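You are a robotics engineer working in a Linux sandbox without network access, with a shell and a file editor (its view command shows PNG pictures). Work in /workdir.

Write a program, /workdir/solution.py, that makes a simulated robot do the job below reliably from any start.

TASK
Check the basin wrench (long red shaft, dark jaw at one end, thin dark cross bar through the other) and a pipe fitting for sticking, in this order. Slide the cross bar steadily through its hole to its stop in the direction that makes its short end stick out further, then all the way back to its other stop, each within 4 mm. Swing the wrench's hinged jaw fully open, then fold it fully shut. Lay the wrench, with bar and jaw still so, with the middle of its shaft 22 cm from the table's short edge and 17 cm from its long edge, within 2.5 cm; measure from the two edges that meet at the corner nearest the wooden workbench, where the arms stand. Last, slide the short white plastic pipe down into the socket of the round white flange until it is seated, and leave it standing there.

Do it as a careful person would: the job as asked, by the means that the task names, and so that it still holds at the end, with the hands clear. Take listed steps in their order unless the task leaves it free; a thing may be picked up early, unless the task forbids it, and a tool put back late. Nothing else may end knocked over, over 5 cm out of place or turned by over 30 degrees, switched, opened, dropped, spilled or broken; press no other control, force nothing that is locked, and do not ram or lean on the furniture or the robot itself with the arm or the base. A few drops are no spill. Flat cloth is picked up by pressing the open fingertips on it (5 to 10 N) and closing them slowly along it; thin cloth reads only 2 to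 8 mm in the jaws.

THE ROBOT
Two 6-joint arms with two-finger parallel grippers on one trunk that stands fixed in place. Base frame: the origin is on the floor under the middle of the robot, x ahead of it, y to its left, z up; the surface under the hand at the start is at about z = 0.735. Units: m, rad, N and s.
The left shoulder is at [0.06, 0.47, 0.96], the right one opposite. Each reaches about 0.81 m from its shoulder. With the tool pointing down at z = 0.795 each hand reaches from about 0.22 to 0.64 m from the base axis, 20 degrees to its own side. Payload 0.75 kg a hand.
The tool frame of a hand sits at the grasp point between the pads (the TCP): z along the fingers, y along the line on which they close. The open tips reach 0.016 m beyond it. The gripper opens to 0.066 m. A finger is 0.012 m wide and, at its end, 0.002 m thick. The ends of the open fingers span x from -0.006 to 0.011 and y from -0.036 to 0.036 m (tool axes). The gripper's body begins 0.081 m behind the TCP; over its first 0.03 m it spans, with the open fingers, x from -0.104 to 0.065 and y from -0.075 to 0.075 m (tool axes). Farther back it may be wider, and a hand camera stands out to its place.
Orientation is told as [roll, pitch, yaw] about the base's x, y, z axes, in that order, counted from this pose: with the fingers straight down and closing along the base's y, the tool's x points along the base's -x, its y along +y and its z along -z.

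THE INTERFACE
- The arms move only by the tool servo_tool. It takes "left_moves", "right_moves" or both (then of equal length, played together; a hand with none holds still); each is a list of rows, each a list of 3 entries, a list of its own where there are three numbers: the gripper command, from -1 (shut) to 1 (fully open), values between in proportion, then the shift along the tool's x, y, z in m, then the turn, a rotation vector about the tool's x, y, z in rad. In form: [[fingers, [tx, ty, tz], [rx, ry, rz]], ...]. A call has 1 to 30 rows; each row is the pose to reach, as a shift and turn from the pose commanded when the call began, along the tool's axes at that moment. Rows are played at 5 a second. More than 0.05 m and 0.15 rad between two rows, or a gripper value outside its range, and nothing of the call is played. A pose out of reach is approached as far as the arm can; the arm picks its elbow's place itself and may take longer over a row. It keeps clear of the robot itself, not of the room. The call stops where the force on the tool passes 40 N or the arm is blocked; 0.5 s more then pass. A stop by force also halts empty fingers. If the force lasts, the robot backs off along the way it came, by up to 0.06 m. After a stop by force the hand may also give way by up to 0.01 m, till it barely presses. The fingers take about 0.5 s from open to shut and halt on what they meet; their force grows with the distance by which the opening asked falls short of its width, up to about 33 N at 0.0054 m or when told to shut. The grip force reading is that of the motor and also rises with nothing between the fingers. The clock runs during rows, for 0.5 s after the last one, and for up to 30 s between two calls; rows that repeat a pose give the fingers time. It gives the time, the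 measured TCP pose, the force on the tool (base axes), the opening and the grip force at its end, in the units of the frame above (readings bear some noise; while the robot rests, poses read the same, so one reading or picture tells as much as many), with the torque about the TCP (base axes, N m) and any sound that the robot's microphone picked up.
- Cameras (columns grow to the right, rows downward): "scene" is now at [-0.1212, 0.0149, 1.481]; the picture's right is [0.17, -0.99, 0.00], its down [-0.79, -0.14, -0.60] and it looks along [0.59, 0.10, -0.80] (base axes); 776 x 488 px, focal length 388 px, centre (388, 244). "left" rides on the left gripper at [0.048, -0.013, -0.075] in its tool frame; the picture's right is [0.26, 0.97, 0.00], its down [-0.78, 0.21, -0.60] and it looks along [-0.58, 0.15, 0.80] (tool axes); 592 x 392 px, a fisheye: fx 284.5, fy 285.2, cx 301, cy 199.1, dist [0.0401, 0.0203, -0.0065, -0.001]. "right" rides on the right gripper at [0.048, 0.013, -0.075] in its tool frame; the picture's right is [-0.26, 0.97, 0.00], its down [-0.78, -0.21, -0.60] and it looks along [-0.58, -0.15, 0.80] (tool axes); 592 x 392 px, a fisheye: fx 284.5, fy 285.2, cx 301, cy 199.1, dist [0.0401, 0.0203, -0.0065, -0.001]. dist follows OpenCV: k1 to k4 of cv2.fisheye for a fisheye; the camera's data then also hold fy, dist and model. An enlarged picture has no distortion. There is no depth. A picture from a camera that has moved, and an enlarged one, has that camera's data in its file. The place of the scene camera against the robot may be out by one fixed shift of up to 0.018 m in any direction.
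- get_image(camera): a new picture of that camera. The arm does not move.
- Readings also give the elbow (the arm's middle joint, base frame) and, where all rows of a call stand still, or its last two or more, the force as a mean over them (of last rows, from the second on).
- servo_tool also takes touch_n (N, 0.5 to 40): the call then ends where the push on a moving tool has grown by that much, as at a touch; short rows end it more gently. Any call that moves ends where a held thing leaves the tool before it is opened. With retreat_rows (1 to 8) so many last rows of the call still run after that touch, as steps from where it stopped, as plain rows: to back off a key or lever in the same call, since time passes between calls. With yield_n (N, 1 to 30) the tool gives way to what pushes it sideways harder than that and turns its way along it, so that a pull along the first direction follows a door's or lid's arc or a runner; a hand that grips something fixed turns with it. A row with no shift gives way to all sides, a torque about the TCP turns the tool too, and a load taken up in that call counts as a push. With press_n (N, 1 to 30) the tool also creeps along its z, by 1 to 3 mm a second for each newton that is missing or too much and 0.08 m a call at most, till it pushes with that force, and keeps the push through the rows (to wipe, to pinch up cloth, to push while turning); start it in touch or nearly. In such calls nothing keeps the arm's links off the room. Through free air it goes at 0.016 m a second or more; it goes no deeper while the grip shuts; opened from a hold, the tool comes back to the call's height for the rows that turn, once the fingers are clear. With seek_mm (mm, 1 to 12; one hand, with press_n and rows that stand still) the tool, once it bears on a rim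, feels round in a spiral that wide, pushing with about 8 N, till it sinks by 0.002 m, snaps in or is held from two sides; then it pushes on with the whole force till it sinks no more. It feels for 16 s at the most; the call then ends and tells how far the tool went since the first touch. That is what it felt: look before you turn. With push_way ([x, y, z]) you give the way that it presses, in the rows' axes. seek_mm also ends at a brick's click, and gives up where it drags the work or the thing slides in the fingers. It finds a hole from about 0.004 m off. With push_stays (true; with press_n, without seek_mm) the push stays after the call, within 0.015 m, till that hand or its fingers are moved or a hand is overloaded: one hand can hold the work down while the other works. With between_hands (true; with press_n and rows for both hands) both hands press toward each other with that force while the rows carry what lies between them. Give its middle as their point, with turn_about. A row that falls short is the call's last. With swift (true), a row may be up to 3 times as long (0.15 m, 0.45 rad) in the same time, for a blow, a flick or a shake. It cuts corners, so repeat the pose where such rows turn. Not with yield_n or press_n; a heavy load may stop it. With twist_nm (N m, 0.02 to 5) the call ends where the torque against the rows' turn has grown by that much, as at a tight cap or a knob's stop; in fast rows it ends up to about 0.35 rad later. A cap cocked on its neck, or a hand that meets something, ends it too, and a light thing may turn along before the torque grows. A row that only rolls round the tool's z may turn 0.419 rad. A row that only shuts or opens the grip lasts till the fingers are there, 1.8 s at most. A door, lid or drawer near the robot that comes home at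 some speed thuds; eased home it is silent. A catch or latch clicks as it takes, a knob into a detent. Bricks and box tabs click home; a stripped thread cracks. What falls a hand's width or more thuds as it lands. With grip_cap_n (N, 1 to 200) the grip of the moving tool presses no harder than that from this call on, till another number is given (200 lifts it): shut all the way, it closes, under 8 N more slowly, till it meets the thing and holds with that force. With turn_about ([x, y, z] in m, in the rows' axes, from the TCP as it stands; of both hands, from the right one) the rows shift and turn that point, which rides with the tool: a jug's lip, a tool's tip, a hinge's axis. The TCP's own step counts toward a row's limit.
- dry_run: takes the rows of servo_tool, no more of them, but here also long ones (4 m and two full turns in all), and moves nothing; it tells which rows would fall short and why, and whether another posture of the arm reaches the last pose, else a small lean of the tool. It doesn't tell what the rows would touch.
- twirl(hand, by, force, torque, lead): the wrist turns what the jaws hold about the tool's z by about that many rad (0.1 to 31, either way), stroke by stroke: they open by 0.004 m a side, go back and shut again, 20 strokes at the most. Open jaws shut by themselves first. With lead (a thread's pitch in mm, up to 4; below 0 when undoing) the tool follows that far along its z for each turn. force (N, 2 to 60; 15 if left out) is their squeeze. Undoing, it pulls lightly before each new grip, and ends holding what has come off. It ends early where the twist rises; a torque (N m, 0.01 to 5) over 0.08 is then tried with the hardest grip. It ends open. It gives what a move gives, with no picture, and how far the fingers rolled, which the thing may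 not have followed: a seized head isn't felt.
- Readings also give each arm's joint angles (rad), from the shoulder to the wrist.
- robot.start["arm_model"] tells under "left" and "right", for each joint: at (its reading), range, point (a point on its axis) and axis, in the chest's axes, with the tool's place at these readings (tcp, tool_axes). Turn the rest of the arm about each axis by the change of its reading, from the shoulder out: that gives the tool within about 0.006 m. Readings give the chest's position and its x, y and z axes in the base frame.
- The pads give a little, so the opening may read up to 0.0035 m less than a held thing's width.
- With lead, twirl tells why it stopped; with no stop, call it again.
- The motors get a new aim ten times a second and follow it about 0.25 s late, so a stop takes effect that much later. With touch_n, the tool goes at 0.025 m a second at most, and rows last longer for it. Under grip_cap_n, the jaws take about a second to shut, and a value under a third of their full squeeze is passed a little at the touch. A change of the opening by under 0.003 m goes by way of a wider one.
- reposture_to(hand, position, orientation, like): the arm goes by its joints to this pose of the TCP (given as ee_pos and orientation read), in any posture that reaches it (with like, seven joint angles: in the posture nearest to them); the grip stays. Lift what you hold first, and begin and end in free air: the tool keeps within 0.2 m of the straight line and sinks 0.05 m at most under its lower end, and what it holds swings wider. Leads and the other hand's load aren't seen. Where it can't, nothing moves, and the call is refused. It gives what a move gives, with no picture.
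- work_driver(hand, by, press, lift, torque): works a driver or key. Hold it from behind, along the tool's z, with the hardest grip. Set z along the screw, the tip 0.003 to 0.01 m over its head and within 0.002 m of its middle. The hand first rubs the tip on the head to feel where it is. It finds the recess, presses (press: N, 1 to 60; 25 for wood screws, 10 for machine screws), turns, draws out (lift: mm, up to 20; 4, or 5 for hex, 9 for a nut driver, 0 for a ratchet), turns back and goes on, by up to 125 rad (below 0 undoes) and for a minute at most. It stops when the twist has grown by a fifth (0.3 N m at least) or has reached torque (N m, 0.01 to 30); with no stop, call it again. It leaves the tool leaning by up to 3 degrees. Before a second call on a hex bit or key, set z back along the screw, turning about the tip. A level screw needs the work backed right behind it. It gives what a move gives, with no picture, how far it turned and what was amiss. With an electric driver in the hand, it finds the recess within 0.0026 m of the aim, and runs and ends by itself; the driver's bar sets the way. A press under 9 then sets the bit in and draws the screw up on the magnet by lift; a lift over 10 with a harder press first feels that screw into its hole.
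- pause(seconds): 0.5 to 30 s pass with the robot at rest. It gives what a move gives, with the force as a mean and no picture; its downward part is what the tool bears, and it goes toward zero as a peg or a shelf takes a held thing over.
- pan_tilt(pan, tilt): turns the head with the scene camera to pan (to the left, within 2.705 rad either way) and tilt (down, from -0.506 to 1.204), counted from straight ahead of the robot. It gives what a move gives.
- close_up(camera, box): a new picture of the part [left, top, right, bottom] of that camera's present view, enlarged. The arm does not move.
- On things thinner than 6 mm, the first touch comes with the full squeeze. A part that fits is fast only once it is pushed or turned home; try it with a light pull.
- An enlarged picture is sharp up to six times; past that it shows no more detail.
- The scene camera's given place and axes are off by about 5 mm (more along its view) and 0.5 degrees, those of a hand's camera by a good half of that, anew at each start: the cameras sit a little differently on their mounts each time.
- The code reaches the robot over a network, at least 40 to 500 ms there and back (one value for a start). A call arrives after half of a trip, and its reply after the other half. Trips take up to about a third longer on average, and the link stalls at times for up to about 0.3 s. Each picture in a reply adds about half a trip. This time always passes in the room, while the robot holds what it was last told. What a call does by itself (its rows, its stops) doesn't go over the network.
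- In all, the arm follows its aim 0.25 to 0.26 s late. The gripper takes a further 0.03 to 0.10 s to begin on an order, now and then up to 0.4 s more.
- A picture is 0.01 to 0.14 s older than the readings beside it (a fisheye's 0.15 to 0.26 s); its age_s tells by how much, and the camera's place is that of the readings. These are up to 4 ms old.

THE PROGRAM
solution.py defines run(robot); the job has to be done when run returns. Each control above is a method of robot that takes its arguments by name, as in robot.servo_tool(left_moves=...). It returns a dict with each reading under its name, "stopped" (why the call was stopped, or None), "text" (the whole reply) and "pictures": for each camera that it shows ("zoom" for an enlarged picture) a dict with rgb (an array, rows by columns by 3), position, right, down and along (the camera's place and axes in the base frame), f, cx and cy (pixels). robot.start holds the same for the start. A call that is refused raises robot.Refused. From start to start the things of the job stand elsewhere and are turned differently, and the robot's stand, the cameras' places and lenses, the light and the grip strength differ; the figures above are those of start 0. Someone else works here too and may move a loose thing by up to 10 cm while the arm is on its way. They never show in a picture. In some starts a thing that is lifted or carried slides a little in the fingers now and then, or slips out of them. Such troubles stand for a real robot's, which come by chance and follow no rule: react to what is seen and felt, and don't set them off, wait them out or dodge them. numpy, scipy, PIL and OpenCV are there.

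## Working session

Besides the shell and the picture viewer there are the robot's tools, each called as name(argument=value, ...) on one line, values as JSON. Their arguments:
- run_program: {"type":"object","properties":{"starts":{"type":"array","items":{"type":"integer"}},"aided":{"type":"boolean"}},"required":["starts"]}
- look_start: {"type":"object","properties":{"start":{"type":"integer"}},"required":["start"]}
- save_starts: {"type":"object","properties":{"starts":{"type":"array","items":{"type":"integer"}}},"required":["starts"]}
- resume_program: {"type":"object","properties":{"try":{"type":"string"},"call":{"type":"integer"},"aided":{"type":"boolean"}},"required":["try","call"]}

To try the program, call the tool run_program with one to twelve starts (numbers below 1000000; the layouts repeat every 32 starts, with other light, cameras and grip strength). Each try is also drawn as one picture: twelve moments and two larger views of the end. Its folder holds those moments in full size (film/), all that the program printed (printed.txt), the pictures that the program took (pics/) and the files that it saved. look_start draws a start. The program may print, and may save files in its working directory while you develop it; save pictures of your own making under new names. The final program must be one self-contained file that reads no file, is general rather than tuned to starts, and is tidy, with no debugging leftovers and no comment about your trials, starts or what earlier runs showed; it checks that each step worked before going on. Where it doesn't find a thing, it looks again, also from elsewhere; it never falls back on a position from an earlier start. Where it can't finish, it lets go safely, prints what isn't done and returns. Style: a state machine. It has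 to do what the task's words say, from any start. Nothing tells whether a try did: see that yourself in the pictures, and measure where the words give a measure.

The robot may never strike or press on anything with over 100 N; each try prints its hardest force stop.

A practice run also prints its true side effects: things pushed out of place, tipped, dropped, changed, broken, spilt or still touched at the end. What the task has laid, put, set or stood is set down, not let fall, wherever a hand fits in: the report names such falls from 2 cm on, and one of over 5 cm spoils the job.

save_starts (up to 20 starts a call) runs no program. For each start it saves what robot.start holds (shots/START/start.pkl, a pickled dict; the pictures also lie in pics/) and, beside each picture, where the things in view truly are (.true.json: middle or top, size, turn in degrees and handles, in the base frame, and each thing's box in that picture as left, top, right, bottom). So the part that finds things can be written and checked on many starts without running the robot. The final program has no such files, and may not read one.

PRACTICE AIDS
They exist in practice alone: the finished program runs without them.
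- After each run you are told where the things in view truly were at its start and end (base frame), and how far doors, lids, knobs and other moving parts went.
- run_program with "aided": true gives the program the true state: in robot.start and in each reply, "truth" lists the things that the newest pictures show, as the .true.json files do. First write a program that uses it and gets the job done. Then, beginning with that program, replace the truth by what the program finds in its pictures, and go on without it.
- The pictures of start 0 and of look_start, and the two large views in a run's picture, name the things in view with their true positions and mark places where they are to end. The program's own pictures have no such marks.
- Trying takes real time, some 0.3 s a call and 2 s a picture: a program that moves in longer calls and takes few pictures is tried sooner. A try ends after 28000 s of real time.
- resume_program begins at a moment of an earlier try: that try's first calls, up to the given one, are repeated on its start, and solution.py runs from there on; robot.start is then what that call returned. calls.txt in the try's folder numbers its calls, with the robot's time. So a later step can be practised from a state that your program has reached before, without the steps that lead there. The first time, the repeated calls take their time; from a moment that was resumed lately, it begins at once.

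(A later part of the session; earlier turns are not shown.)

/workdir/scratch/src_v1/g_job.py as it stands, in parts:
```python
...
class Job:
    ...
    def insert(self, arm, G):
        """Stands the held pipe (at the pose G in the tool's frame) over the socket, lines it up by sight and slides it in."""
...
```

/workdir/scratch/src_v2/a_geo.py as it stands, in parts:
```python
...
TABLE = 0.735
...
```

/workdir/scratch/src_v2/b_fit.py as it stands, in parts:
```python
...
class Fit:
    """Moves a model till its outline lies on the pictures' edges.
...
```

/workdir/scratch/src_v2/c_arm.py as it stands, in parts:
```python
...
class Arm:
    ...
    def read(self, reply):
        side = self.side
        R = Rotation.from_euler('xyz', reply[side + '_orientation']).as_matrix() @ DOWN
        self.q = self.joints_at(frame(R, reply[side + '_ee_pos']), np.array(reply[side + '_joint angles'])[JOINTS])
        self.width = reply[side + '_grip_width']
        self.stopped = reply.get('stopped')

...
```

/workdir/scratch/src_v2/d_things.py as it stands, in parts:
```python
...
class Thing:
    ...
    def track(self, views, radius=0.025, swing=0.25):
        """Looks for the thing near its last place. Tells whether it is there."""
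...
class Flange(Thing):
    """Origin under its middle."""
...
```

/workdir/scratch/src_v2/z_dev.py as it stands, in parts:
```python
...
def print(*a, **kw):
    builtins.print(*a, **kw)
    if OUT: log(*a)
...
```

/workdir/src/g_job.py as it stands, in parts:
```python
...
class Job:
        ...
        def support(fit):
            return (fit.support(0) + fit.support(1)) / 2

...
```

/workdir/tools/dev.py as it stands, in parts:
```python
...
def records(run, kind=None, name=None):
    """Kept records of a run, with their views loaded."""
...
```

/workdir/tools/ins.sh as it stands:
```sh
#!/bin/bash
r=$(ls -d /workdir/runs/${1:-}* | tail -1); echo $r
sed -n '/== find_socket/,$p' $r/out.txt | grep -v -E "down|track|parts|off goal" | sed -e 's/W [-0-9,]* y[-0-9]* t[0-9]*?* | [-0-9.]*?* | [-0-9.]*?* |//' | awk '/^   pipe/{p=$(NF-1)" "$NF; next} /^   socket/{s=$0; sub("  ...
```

resume_program(try="032_start16", call=154, aided=true)

```text
start 16: the program ran to its end; ended at 361 s after 21 calls; force stops 0; side effects: none; picture: runs/034_start16/film.png
truly, at the start (base frame, m): wrench cross bar middle [0.298, 0.009, 0.744], slid to 0.008 (shut 0.0, open 0.03); wrench jaw middle [0.517, 0.176, 0.746], turned to 0.2 degrees (shut 0.0, open 60.0); basin wrench middle [0.409, 0.081, 0.745], turned 46.0 degrees; white pipe stub middle [0.456, -0.153, 0.746], turned 33.0 degrees; socket flange middle [0.453, -0.008, 0.751], turned -24.0 degrees; bagged supply tube middle [0.379, 0.251, 0.745], turned 43.0 degrees; rubber eraser block middle [0.552, -0.177, 0.747], turned 35.0 degrees; square key middle [0.58, -0.175, 0.742], turned -56.0 degrees; rubber stopper middle [0.574, -0.202, 0.746], turned 45.0 degrees; large roller wheel middle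 [0.537, 0.104, 0.747], turned to 0.7 degrees (shut 0.0, open 360.0); brass slug middle [0.6, -0.157, 0.741], turned 45.0 degrees; carpenter pencil middle [0.604, -0.139, 0.741], turned 27.0 degrees; steel coupler middle [0.604, -0.177, 0.744], turned 45.0 degrees; rubber washer middle [0.623, -0.156, 0.74], turned 45.0 degrees; large socket middle [0.636, -0.143, 0.748], turned 45.0 degrees; brad box middle [0.604, 0.317, 0.746], turned 108.0 degrees
truly, at the end (base frame, m): wrench cross bar middle [0.314, -0.046, 0.744], slid to 0.0011 (shut 0.0, open 0.03); wrench jaw middle [0.497, 0.16, 0.746], turned to -0.0 degrees (shut 0.0, open 60.0); basin wrench middle [0.412, 0.044, 0.745], turned 59.0 degrees; folding table top [0.778, -0.141, 0.735], turned -45.0 degrees; white pipe stub middle [0.454, -0.006, 0.796], turned -20.0 degrees; socket flange middle [0.454, -0.006, 0.751], turned -24.0 degrees; bagged supply tube middle [0.379, 0.251, 0.745], turned 43.0 degrees
truly, parts that move: wrench cross bar slides from 0 (shut) to 30 (open) mm: 8 at the start, 0.3 to 30 on the way, 1.1 at the end; wrench jaw turns from 0 (shut) to 60 (open) degrees: 0.2 at the start, -0 to 60 on the way, -0 at the end; large roller wheel turns from 0 (shut) to 360 (open) degrees: 0.7 at the start, 0.7 to 0.7 on the way, 0.7 at the end; small roller wheel turns from 0 (shut) to 360 (open) degrees: 0.4 at the start, 0.4 to 0.4 on the way, 0.4 at the end
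The job is done.
```

```bash
cd /workdir && tools/ins.sh
```

```text
/workdir/runs/034_start16
== find_socket P 456,13,835 y-157 t89 | F 453,-8,751 y-24 t0
 off [ 3.9 19.6 20.2] side -0.6 P 457,13,841 y-165 t89 | F 453,-8,751 y-24 t0 pipe 0.84 0.83 [ 0.1 2.4 -0.3 0. ] [0.99, 0.72]
== enter_socket P 457,13,841 y-165 t89 | F 453,-8,751 y-24 t0
 off [-3.3 -1. 5. ] side -2.9 P 453,6,824 y-104 t75 | F 453,-8,751 y-24 t0 pipe 0.92 0.94 [ 0.1 -1.2 -0. 0. ] [0.99, 0.84]
 off [-3.4 -3.1 3. ] side -2.6 P 453,4,822 y-104 t75 | F 453,-8,751 y-24 t0 pipe 0.92 0.93 [ 0.5 -0.2 -0.1 0. ] [0.94, 0.69]
 off [-0.9 -5.4 3.7] side 0.3 P 455,2,822 y-105 t75 | F 453,-8,751 y-24 t0 pipe 0.9 0.89 [-0.8 0.2 -0.1 0. ] [0.98, 0.8]
 off [ 0.7 1.8 -5. ] side 0.2 P 455,5,815 y-103 t79 | F 453,-5,751 y-24 t0 pipe 0.9 0.91 [-0.1 1.1 -0.3 0. ] [0.72, 0.48]
== push_home P 455,5,815 y-103 t79 | F 453,-5,751 y-24 t0
 in [ 2.6 0.8 1.8 12.9 -5.4 -1.2] P 454,-6,796 y103 t90 | F 454,-6,751 y-24 t0
== check_all P 454,-6,796 y-20 t90 | F 454,-6,751 y-24 t0
 stands [450.3 -4. -1.2 2.1 11.8] [0.85, 0.85, 0.99]
The job is done.
```

```bash
cd /workdir && for s in 4 13; do sed -n '/== slide_bar_out/,/== swing_jaw/p' runs/032_start$s/out.txt | grep -E "stroke|parts|held|==" | sed -e 's/| P .*//' | cut -c1-130; echo; done; tools/ins.sh 032_start4; grep -B7 -A3 "Trouble" runs/032_start4/out.txt | cut -c1-150; sed -n '/== slide_bar_back/,/== swing_jaw/p' runs/032_start24/out.txt | grep -E "stroke|parts|held|==" | sed -e 's/| P .*//'
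```

```text
== slide_bar_out W 343,72,745 y46 t0 | 0.008 | 0.2 
   parts [0.56, 0.7, 0.0] [  0.1   0.1   0.    1.5   0.3 100. ] slide 8.2 jaw 0.7
   held 0.0094 [0.6 0.4 2.1 6.5 0.5 2.1] W 343,74,745 y46 t0 | 0.008 | 1.2 
   stroke [-1.7  5.6  2.1 12.2 -2.6  5.7] 0.0094 W 347,71,745 y49 t0 | 0.0194 | 1.1 
   parts [0.57, 0.71, 0.0] [  0.1   0.1   0.    1.5   0.2 100. ] slide 20.0 jaw 0.7
== slide_bar_out W 347,70,745 y49 t0 | 0.0199 | 1.1 
   parts [0.57, 0.74, 0.0] [  0.1   0.1   0.    1.4   0.2 100. ] slide 20.0 jaw 0.7
   held 0.0093 [ 0.5  1.8  2.   4.4 -3.5  0.6] W 348,72,745 y49 t0 | 0.0194 | 0.4 
   stroke [-0.9  5.   2.  14.  -2.9  0.9] 0.0093 W 351,70,745 y50 t0 | 0.0244 | 0.4 
   parts [0.57, 0.72, 0.0] [  0.1   0.1   0.    1.4   0.2 100. ] slide 25.0 jaw 0.7
== slide_bar_out W 351,70,745 y50 t0 | 0.0248 | 0.4 
   parts [0.63, 0.79, 0.09] [ 0.1  0.1  0.   1.5  0.4 80.2] slide 21.4 jaw 25.8
   parts [0.56, 0.82, 0.06] [ 0.1  0.1  0.   1.5  0.3 90.1] slide 26.2 jaw 11.3
   parts [0.61, 0.81, 0.25] [ 0.1  0.1  0.   1.4  0.4 66.4] slide 21.6 jaw 15.3
   parts [0.6, 0.81, 0.06] [ 0.1  0.1  0.   1.5  0.4 96.5] slide 21.9 jaw 60.7
   held 0.0095 [-0.3 -0.1  2.   0.2  1.4 -1.1] W 351,70,745 y50 t0 | 0.0247 | 0.5 
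   stroke [-1.8  2.9  1.9  9.6 -2.3 -2.7] 0.0092 W 353,69,745 y51 t0 | 0.03 | 0.5 
   parts [0.57, 0.83, 0.42] [ 0.2  0.1  0.   1.5  0.3 26.4] slide 31.5 jaw 13.5
== slide_bar_back W 353,69,745 y52 t0 | 0.03 | 0.5 
   parts [0.52, 0.7, 0.0] [  0.1   0.1   0.    1.4   0.3 100. ] slide 30.1 jaw 0.7
   held 0.0092 [-0.7  0.2  1.7  7.4 -0.9 -2.9] W 353,69,745 y52 t0 | 0.03 | 0.5 
   stroke [  8.4  -0.8   2.4   9.2 -13.3  -3.9] 0.0092 W 354,74,745 y51 t0 | 0.0058 | 0.5 
   parts [0.56, 0.87, 0.0] [  0.1   0.1   0.    1.5   0.3 100. ] slide 4.6 jaw 0.7
== slide_bar_back W 354,74,745 y51 t0 | 0.0048 | 0.5 
   parts [0.57, 0.8, 0.0] [  0.1   0.1   0.    1.5   0.3 100. ] slide 4.7 jaw 0.7
   held 0.0092 [-0.1  1.   2.3  2.5 -3.6  1.5] W 355,75,745 y51 t0 | 0.0048 | 0.1 
   stroke [ 5.8 -0.5  2.2  4.5 -5.2 -0.9] 0.0092 W 356,78,745 y51 t0 | 0.0016 | 0.1 
   parts [0.56, 0.84, 0.0] [  0.1   0.1   0.    1.4   0.3 100. ] slide 1.4 jaw 0.7
== swing_jaw W 356,78,745 y51 t0 | 0.0014 | 0.1 

== slide_bar_out W 342,94,745 y46 t0 | 0.008 | 0.2 
   parts [0.39, 0.83, 0.0] [  0.1   0.1   0.    1.7   0.2 100. ] slide 7.1 jaw 1.2
   held 0.009 [-1.  -0.8 -2.7 -0.7  1.3  2.2] W 342,95,745 y46 t1 | 0.0077 | -0.0 
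   stroke [ 0.5  3.  -2.3  7.4 -3.   3.4] 0.009 W 348,90,745 y50 t0 | 0.0194 | -0.0 
   parts [0.4, 0.85, 0.0] [  0.1   0.1   0.    1.6   0.3 100. ] slide 18.9 jaw 1.2
== slide_bar_out W 349,90,745 y50 t0 | 0.0194 | -0.0 
   parts [0.4, 0.87, 0.0] [  0.1   0.1   0.    1.7   0.3 100. ] slide 18.9 jaw 1.2
   held 0.0088 [-0.4 -0.7 -1.3 -4.9  0.7  1.6] W 349,90,745 y50 t1 | 0.0194 | 0.1 
   stroke [-0.1  2.  -1.1 11.7 -1.7 -3.2] 0.0088 W 351,89,745 y51 t0 | 0.0289 | 0.1 
   parts [0.4, 0.87, 0.0] [  0.1   0.1   0.    1.6   0.2 100. ] slide 28.2 jaw 1.2
== slide_bar_back W 352,89,745 y51 t0 | 0.0289 | 0.1 
   parts [0.4, 0.87, 0.0] [  0.1   0.1   0.    1.6   0.2 100. ] slide 28.2 jaw 1.2
   held 0.0091 [ 1.   1.5  1.   6.6 -1.7 -3.3] W 353,92,745 y52 t0 | 0.0286 | 1.4 
   stroke [ 4.8 -1.6 -0.1  0.4 -0.5 -2.4] 0.0091 W 353,91,746 y51 t3 | -0.0 | 1.3 
   parts [0.4, 0.9, 0.0] [  0.1   0.1   0.    1.7   0.3 100. ] slide -0.2 jaw 1.2
== swing_jaw W 353,92,745 y51 t0 | -0.0 | 1.3 

/workdir/runs/032_start4
== find_socket P 468,60,846 y102 t91 | F 447,71,751 y38 t0
 off [ 21. -12.2 13.2] P 469,63,839 y92 t91 | F 447,71,751 y38 t0 pipe 0.91 0.99 [ 1.5 -1.6 -0.6 0. ] [0.69, 0.71]
== enter_socket P 446,73,827 y23 t90 | F 447,71,751 y38 t0
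 off [-1.5 0.1 0.9] P 446,74,826 y17 t89 | F 447,71,751 y38 t0 pipe 0.95 0.97 [-0.2 0.5 -0.4 0. ] [0.9, 0.87]
 off [ 0.8 -0.7 -4.1] P 448,72,822 y80 t90 | F 447,71,751 y38 t0 pipe 0.96 0.96 [ 0.3 -0.6 -0.2 0. ] [1.0, 0.92]
== push_home P 448,72,822 y80 t90 | F 447,71,751 y38 t0
 in [ 6.6 -7.2 20.6 -31.2 -52. -2.4] P 453,67,822 y-48 t87 | F 449,69,751 y38 t0
== find_socket P 453,67,863 y-41 t86 | F 449,69,751 y38 t0
 off [11. -1.1 18.7] P 466,66,844 y-39 t83 | F 449,69,751 y38 t0 pipe 0.79 0.99 [ 2. -1.9 -0.3 0. ] [0.78, 0.76]
== enter_socket P 448,71,828 y23 t90 | F 449,69,751 y38 t0
 off [-0.5 0.7 2.5] P 448,71,828 y22 t90 | F 449,69,751 y38 t0 pipe 0.96 0.95 [-1. -0.2 0.1 0. ] [0.77, 0.79]
 off [ 0.3 -0.2 -6. ] P 449,71,820 y56 t90 | F 449,70,751 y38 t0 pipe 0.97 0.97 [0.3 0.8 0.1 0. ] [0.79, 0.78]
== push_home P 449,71,820 y56 t90 | F 449,70,751 y38 t0
 in [ 0.1 -0.5 -3.9 0.8 -9.2 0.9] P 449,70,796 y112 t90 | F 449,70,751 y38 t0
== check_all P 449,70,796 y56 t90 | F 449,70,751 y38 t0
 stands [459.9 60.4 0.1 -8.1 6. ] [0.9, 0.83, 0.91]
The job is done.
   track basin wrench 0.36 [0.38, 0.31, 0.72] [ -0.7  -1.6   0.    9.5  -4.2 -73.4]
   parts [0.37, 0.0, 0.74] [ 0.4  0.4  0.   1.4 10.  26.2] slide 4.7 jaw -2.2
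   down [0.2 0.6 1.  4.1 4.5 3.6]
   down [-0.9  0.9 -0.7  2.4  0.1  0.8]
   down [ 0.2  1.3 -0.5  5.4  0.8  0. ]
   held 0.0168 [ 0.8  0.5 -0.4 -1.5  2.8 -1.9] W 351,80,745 y49 t0 | 0.0013 | 0.1 | P 368,-37,746 y60 t0 | F 447,71,751 y38 t0
   lifted 0.018 [  2.8  -4.7  12.4 -22.8 -16.9  -2. ] W 352,79,745 y50 t0 | 0.0013 | -0.0 | P 368,-37,746 y60 t0 | F 447,71,751 y38 t0
Trouble: the left arm was stopped: stopped in row 1 (left hand): the held thing left the tool; the commanded pose is now the measured one
== recover W 352,79,745 y50 t0 | 0.0013 | -0.0 | P 368,-37,746 y60 t0 | F 447,71,751 y38 t0
== survey W 352,79,745 y50 t0 | 0.0013 | -0.0 | P 368,-37,746 y60 t0 | F 447,71,751 y38 t0
   track basin wrench 0.36 [0.56, 0.53, 0.89] [ 0.7  1.1  0.  30.6 -5.   9.1]
== slide_bar_back W 430,141,745 y47 t0 | 0.0299 | -0.0 
   parts [0.4, 0.72, 0.0] [  0.1   0.1   0.    1.4   0.2 100. ] slide 28.8 jaw 2.2
   held 0.0091 [-1.4  1.5 -1.8  8.8  6.3 -3.6] W 431,142,745 y47 t0 | 0.0297 | 0.5 
   stroke [ 2.  -1.8 -1.  -5.6 -6.3 -8.5] 0.009 W 430,143,745 y47 t1 | 0.0026 | 0.5 
   parts [0.41, 0.73, 0.0] [  0.1   0.1   0.    1.4   0.2 100. ] slide 1.7 jaw 45.0
== swing_jaw W 430,142,745 y47 t0 | 0.0025 | 0.5 
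```

```bash
cd /workdir && cat > scratch/z1.py <<'EOF'
import sys; sys.path.insert(0,'tools')
import dev
from dev import *
dev.__dict__['log']=lambda *a:None
for run in sys.argv[1:]:
    txt=open(glob.glob(f'runs/{run}/out.txt')[0]).read().split('\n')
    sides=[l.split()[2] for l in txt if l.startswith('lined up')]
    H={'left':[],'right':[]}
    for l in txt:
        if l.startswith('plan'): side='left' if 'left' in l else 'right'
        if l.startswith('   held'): H[side].append(float(l.split('[')[1].split()[2]))
    R=[r for r in records(run,'track') if len(r['views'])>3]
    for side,r in zip(sides,R):
        th={'basin wrench':Wrench,'flange':Flange}[r['name']](); th.x=r['x'].copy(); th.track(r['views'],0.04)
        sp=np.array(th.spread); sp[2]=0.005
        f=Fit(r['views'],th.bodies,th.poses,th.x,sp,th.reaches)
        fl=Flange(); t=r['truth']['socket flange']['centre']; tw=r['truth']['basin wrench']['centre']; fl.x[:2]=np.array(t[:2])+th.x[:2]-tw[:2]
        g=Fit(r['views'],fl.bodies,fl.poses,fl.x,(0.01,0.01,0.005,0),fl.reaches)
        print(run,side,'dz wrench %.1f (%.2f) flange %.1f (%.2f)'%((f.x[2]-th.x[2])*1000,f.support(),(g.x[2]-TABLE)*1000,g.support()),'held z',H[side],flush=True)
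EOF
(python3 scratch/z1.py 032_start4 032_start13 032_start24 032_start16 > scratch/o1.txt &  python3 scratch/z1.py 032_start8 032_start10 032_start31 032_start37 > scratch/o2.txt; wait); cat scratch/o1.txt scratch/o2.txt; grep -h calibrated runs/032_start{4,13}/out.txt
```

```text
032_start4 left dz wrench 0.2 (0.11) flange 2.9 (0.27) held z [0.0, -0.4, -0.9, -0.2]
032_start4 right dz wrench -4.8 (0.78) flange -1.8 (0.50) held z [2.1, 2.0, 2.0, 1.7, 2.3]
032_start13 left dz wrench -1.7 (0.61) flange -1.6 (0.79) held z [-0.5, -1.5]
032_start13 right dz wrench -2.0 (0.64) flange -3.0 (0.59) held z [-2.7, -1.3, 1.0, 0.2]
032_start24 left dz wrench -2.9 (0.63) flange -4.4 (0.76) held z [-0.6, -1.8, 0.0, -0.8, -1.6]
032_start24 right dz wrench -0.1 (0.61) flange 0.1 (0.75) held z [0.6]
032_start16 left dz wrench 0.2 (0.67) flange -0.0 (0.82) held z [0.2, 0.7, 0.2]
032_start16 right dz wrench 1.0 (0.63) flange -0.1 (0.70) held z [0.3, -0.8, 0.6]
032_start8 left dz wrench 1.8 (0.61) flange 0.8 (0.75) held z [-0.0, 2.0]
032_start8 right dz wrench -3.1 (0.59) flange -4.1 (0.74) held z [-0.7, -0.5, -1.8]
032_start10 left dz wrench -0.5 (0.59) flange -1.0 (0.73) held z [0.6, 0.4, 0.9, -0.9]
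032_start10 right dz wrench -3.7 (0.61) flange -3.6 (0.80) held z [-0.8, -1.0]
032_start31 left dz wrench 0.8 (0.60) flange 1.4 (0.83) held z [0.8, 0.6, 0.0, 0.5, 1.5]
032_start31 right dz wrench -1.7 (0.62) flange -1.4 (0.80) held z []
032_start37 right dz wrench -1.2 (0.76) flange -1.4 (0.84) held z [0.6, -1.2, 0.2, 0.8, -0.7, -0.4]
calibrated left 8 817 True [ 0.   -0.04 -0.41  5.19  3.16 -0.57] [ 4.7  0.9 -1.6] [-0.03  0.27 -0.04] 0.26
calibrated right 8 934 True [-0.    0.02  0.05 -3.84 -0.17  0.33] [4.5 1.6 0.6] [ 0.13 -0.01  0.02] 0.16
calibrated left 8 738 True [-0.   -0.03 -0.18  2.44  0.34 -2.75] [-1.1 -1.1  0.4] [-0.   -0.11  0.02] 0.18
calibrated right 8 1043 True [-0.    0.   -0.1  -0.41 -2.43 -0.53] [-2.9  0.3  0.5] [ 0.28 -0.15 -0.05] 0.14
```

```bash
cd /workdir && grep -E "lined up|track" runs/032_start4/out.txt | head -9 | cut -c1-120; grep -m6 "down" runs/032_start4/out.txt; ls runs/032_start4 | grep slide; awk '$1>=66 && $1<=76' runs/032_start4/trace.txt | cut -c1-170; head -c 600 scratch/tz.py
```

```text
   track basin wrench 0.37 [0.59, 0.61, 0.88] [-0.  -0.   0.  -0.2  0.1  2.8]
   track flange 0.67 [0.97, 0.95] [-0.3 -0.6  0.   0. ]
   track basin wrench 0.37 [0.6, 0.6, 0.88] [ 0.   0.   0.   0.4  0.1 -2.5]
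   track flange 0.67 [0.97, 0.95] [0. 0. 0. 0.]
   track basin wrench 0.18 [0.38, 0.26, 0.56] [-30.4   1.1   0.  -38.   -3.  -75.3]
   track flange 0.49 [0.74, 0.63] [-32.7  -1.4   0.    0. ]
lined up left flange [32.7  1.4  0.   0. ]
   track basin wrench 0.37 [0.6, 0.62, 0.88] [ 0.  -0.   0.   0.3  0.1 -0.7]
   track flange 0.67 [0.97, 0.96] [0. 0. 0. 0.]
   down [ 0.3  0.9  0.1 -4.8 -0.4 -0.3]
   down [-0.5 -0.6 -0.8 -3.9  1.4  2.2]
   down [-0.6 -1.4  2.5 -7.2  2.1  1.9]
   down [ 0.4 -0.6 -0.9  0.1  2.7  0.8]
   down [-1.  -0.8 -1.  -1.8  5.1 -0. ]
   down [-0.   0.8  2.4  1.9 -1.8  0.6]
ck_056_slide_bar_out.pkl
ck_070_slide_bar_out.pkl
ck_084_slide_bar_out.pkl
ck_105_slide_bar_back.pkl
ck_120_slide_bar_back.pkl
66 servo_tool {} t=177.6 right p=[0.303, -0.0532, 0.7563] o=[0.002, 0.057, -0.714] F=[2.0, 1.0, -2.8] T=[0.05, -0.01, -0.03] w=0.0094 g=20.0 
67 servo_tool {} t=179.4 right p=[0.3029, -0.0529, 0.7565] o=[0.002, 0.058, -0.716] F=[2.6, 2.5, -1.2] T=[0.07, 0.0, 0.0] w=0.0302 g=0.1 
68 servo_tool {} t=181.5 right p=[0.3025, -0.0525, 0.8125] o=[0.003, 0.065, -0.711] F=[2.5, 2.8, -8.6] T=[0.28, -0.2, 0.02] w=0.0302 g=0.1 
69 servo_tool {} t=183.2 right p=[0.3024, -0.0518, 0.8142] o=[0.002, 0.065, -0.705] F=[0.1, -0.6, -7.8] T=[0.13, -0.15, 0.0] w=0.066 g=0.1 
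70 close_up {'camera': 'right', 'box': [60, 0, 540, 330]} t=None 0.80 times; it has an f, cx and cy of its own
71 servo_tool {} t=185.9 right p=[0.3017, -0.051, 0.8091] o=[-0.007, 0.058, -0.672] F=[-8.4, -14.1, 2.4] T=[0.17, -0.09, -0.06] w=0.066 g=0.1 
72 close_up {'camera': 'right', 'box': [60, 0, 540, 330]} t=None 0.80 times; it has an f, cx and cy of its own
73 servo_tool {} t=188.8 right p=[0.3016, -0.0499, 0.8085] o=[-0.007, 0.055, -0.668] F=[-6.3, -12.3, 1.5] T=[0.27, -0.06, -0.09] w=0.0302 g=0.1 
74 servo_tool {} t=190.2 right p=[0.3019, -0.0516, 0.7838] o=[-0.011, 0.058, -0.672] F=[1.3, 2.3, 4.8] T=[-0.25, 0.24, -0.01] w=0.0302 g=0.1 
75 servo_tool {} t=191.6 right p=[0.303, -0.0522, 0.7733] o=[-0.009, 0.056, -0.675] F=[2.2, 3.1, 3.9] T=[-0.21, 0.25, -0.05] w=0.0302 g=0.2 
76 servo_tool {} t=193.0 right p=[0.3018, -0.0524, 0.7632] o=[-0.012, 0.056, -0.677] F=[-0.9, -3.0, 4.7] T=[-0.27, 0.18, 0.0] w=0.0302 g=0.0 
import sys,re; sys.path.insert(0,'tools'); from dev import *
st=pickle.load(open('shots/0/start.pkl','rb'))
ch={s:Chain(st['arm_model'][s], frame(p=st['chest position'])) for s in ('left','right')}
for s in (33,37,60,50,54,42):
    run=f'018_start{s}'; V,D=views_of(run); c=ch[D['side']]; zs=[]
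    for l in open(f'runs/{run}/trace.txt'):
        m=re.search(r'servo_tool .* (left|right) p=(\[.*?\]) o=(\[.*?\]) F=(\[.*?\]) T=(\[.*?\]) w=(\S+)',l)
        if not m: continue
        p,o=(np.array(eval(m[i])) for i in (2,3)); w=float(m[6])
        if p[2]>0.76 or w>0.012: continue
        q=c.postur
```

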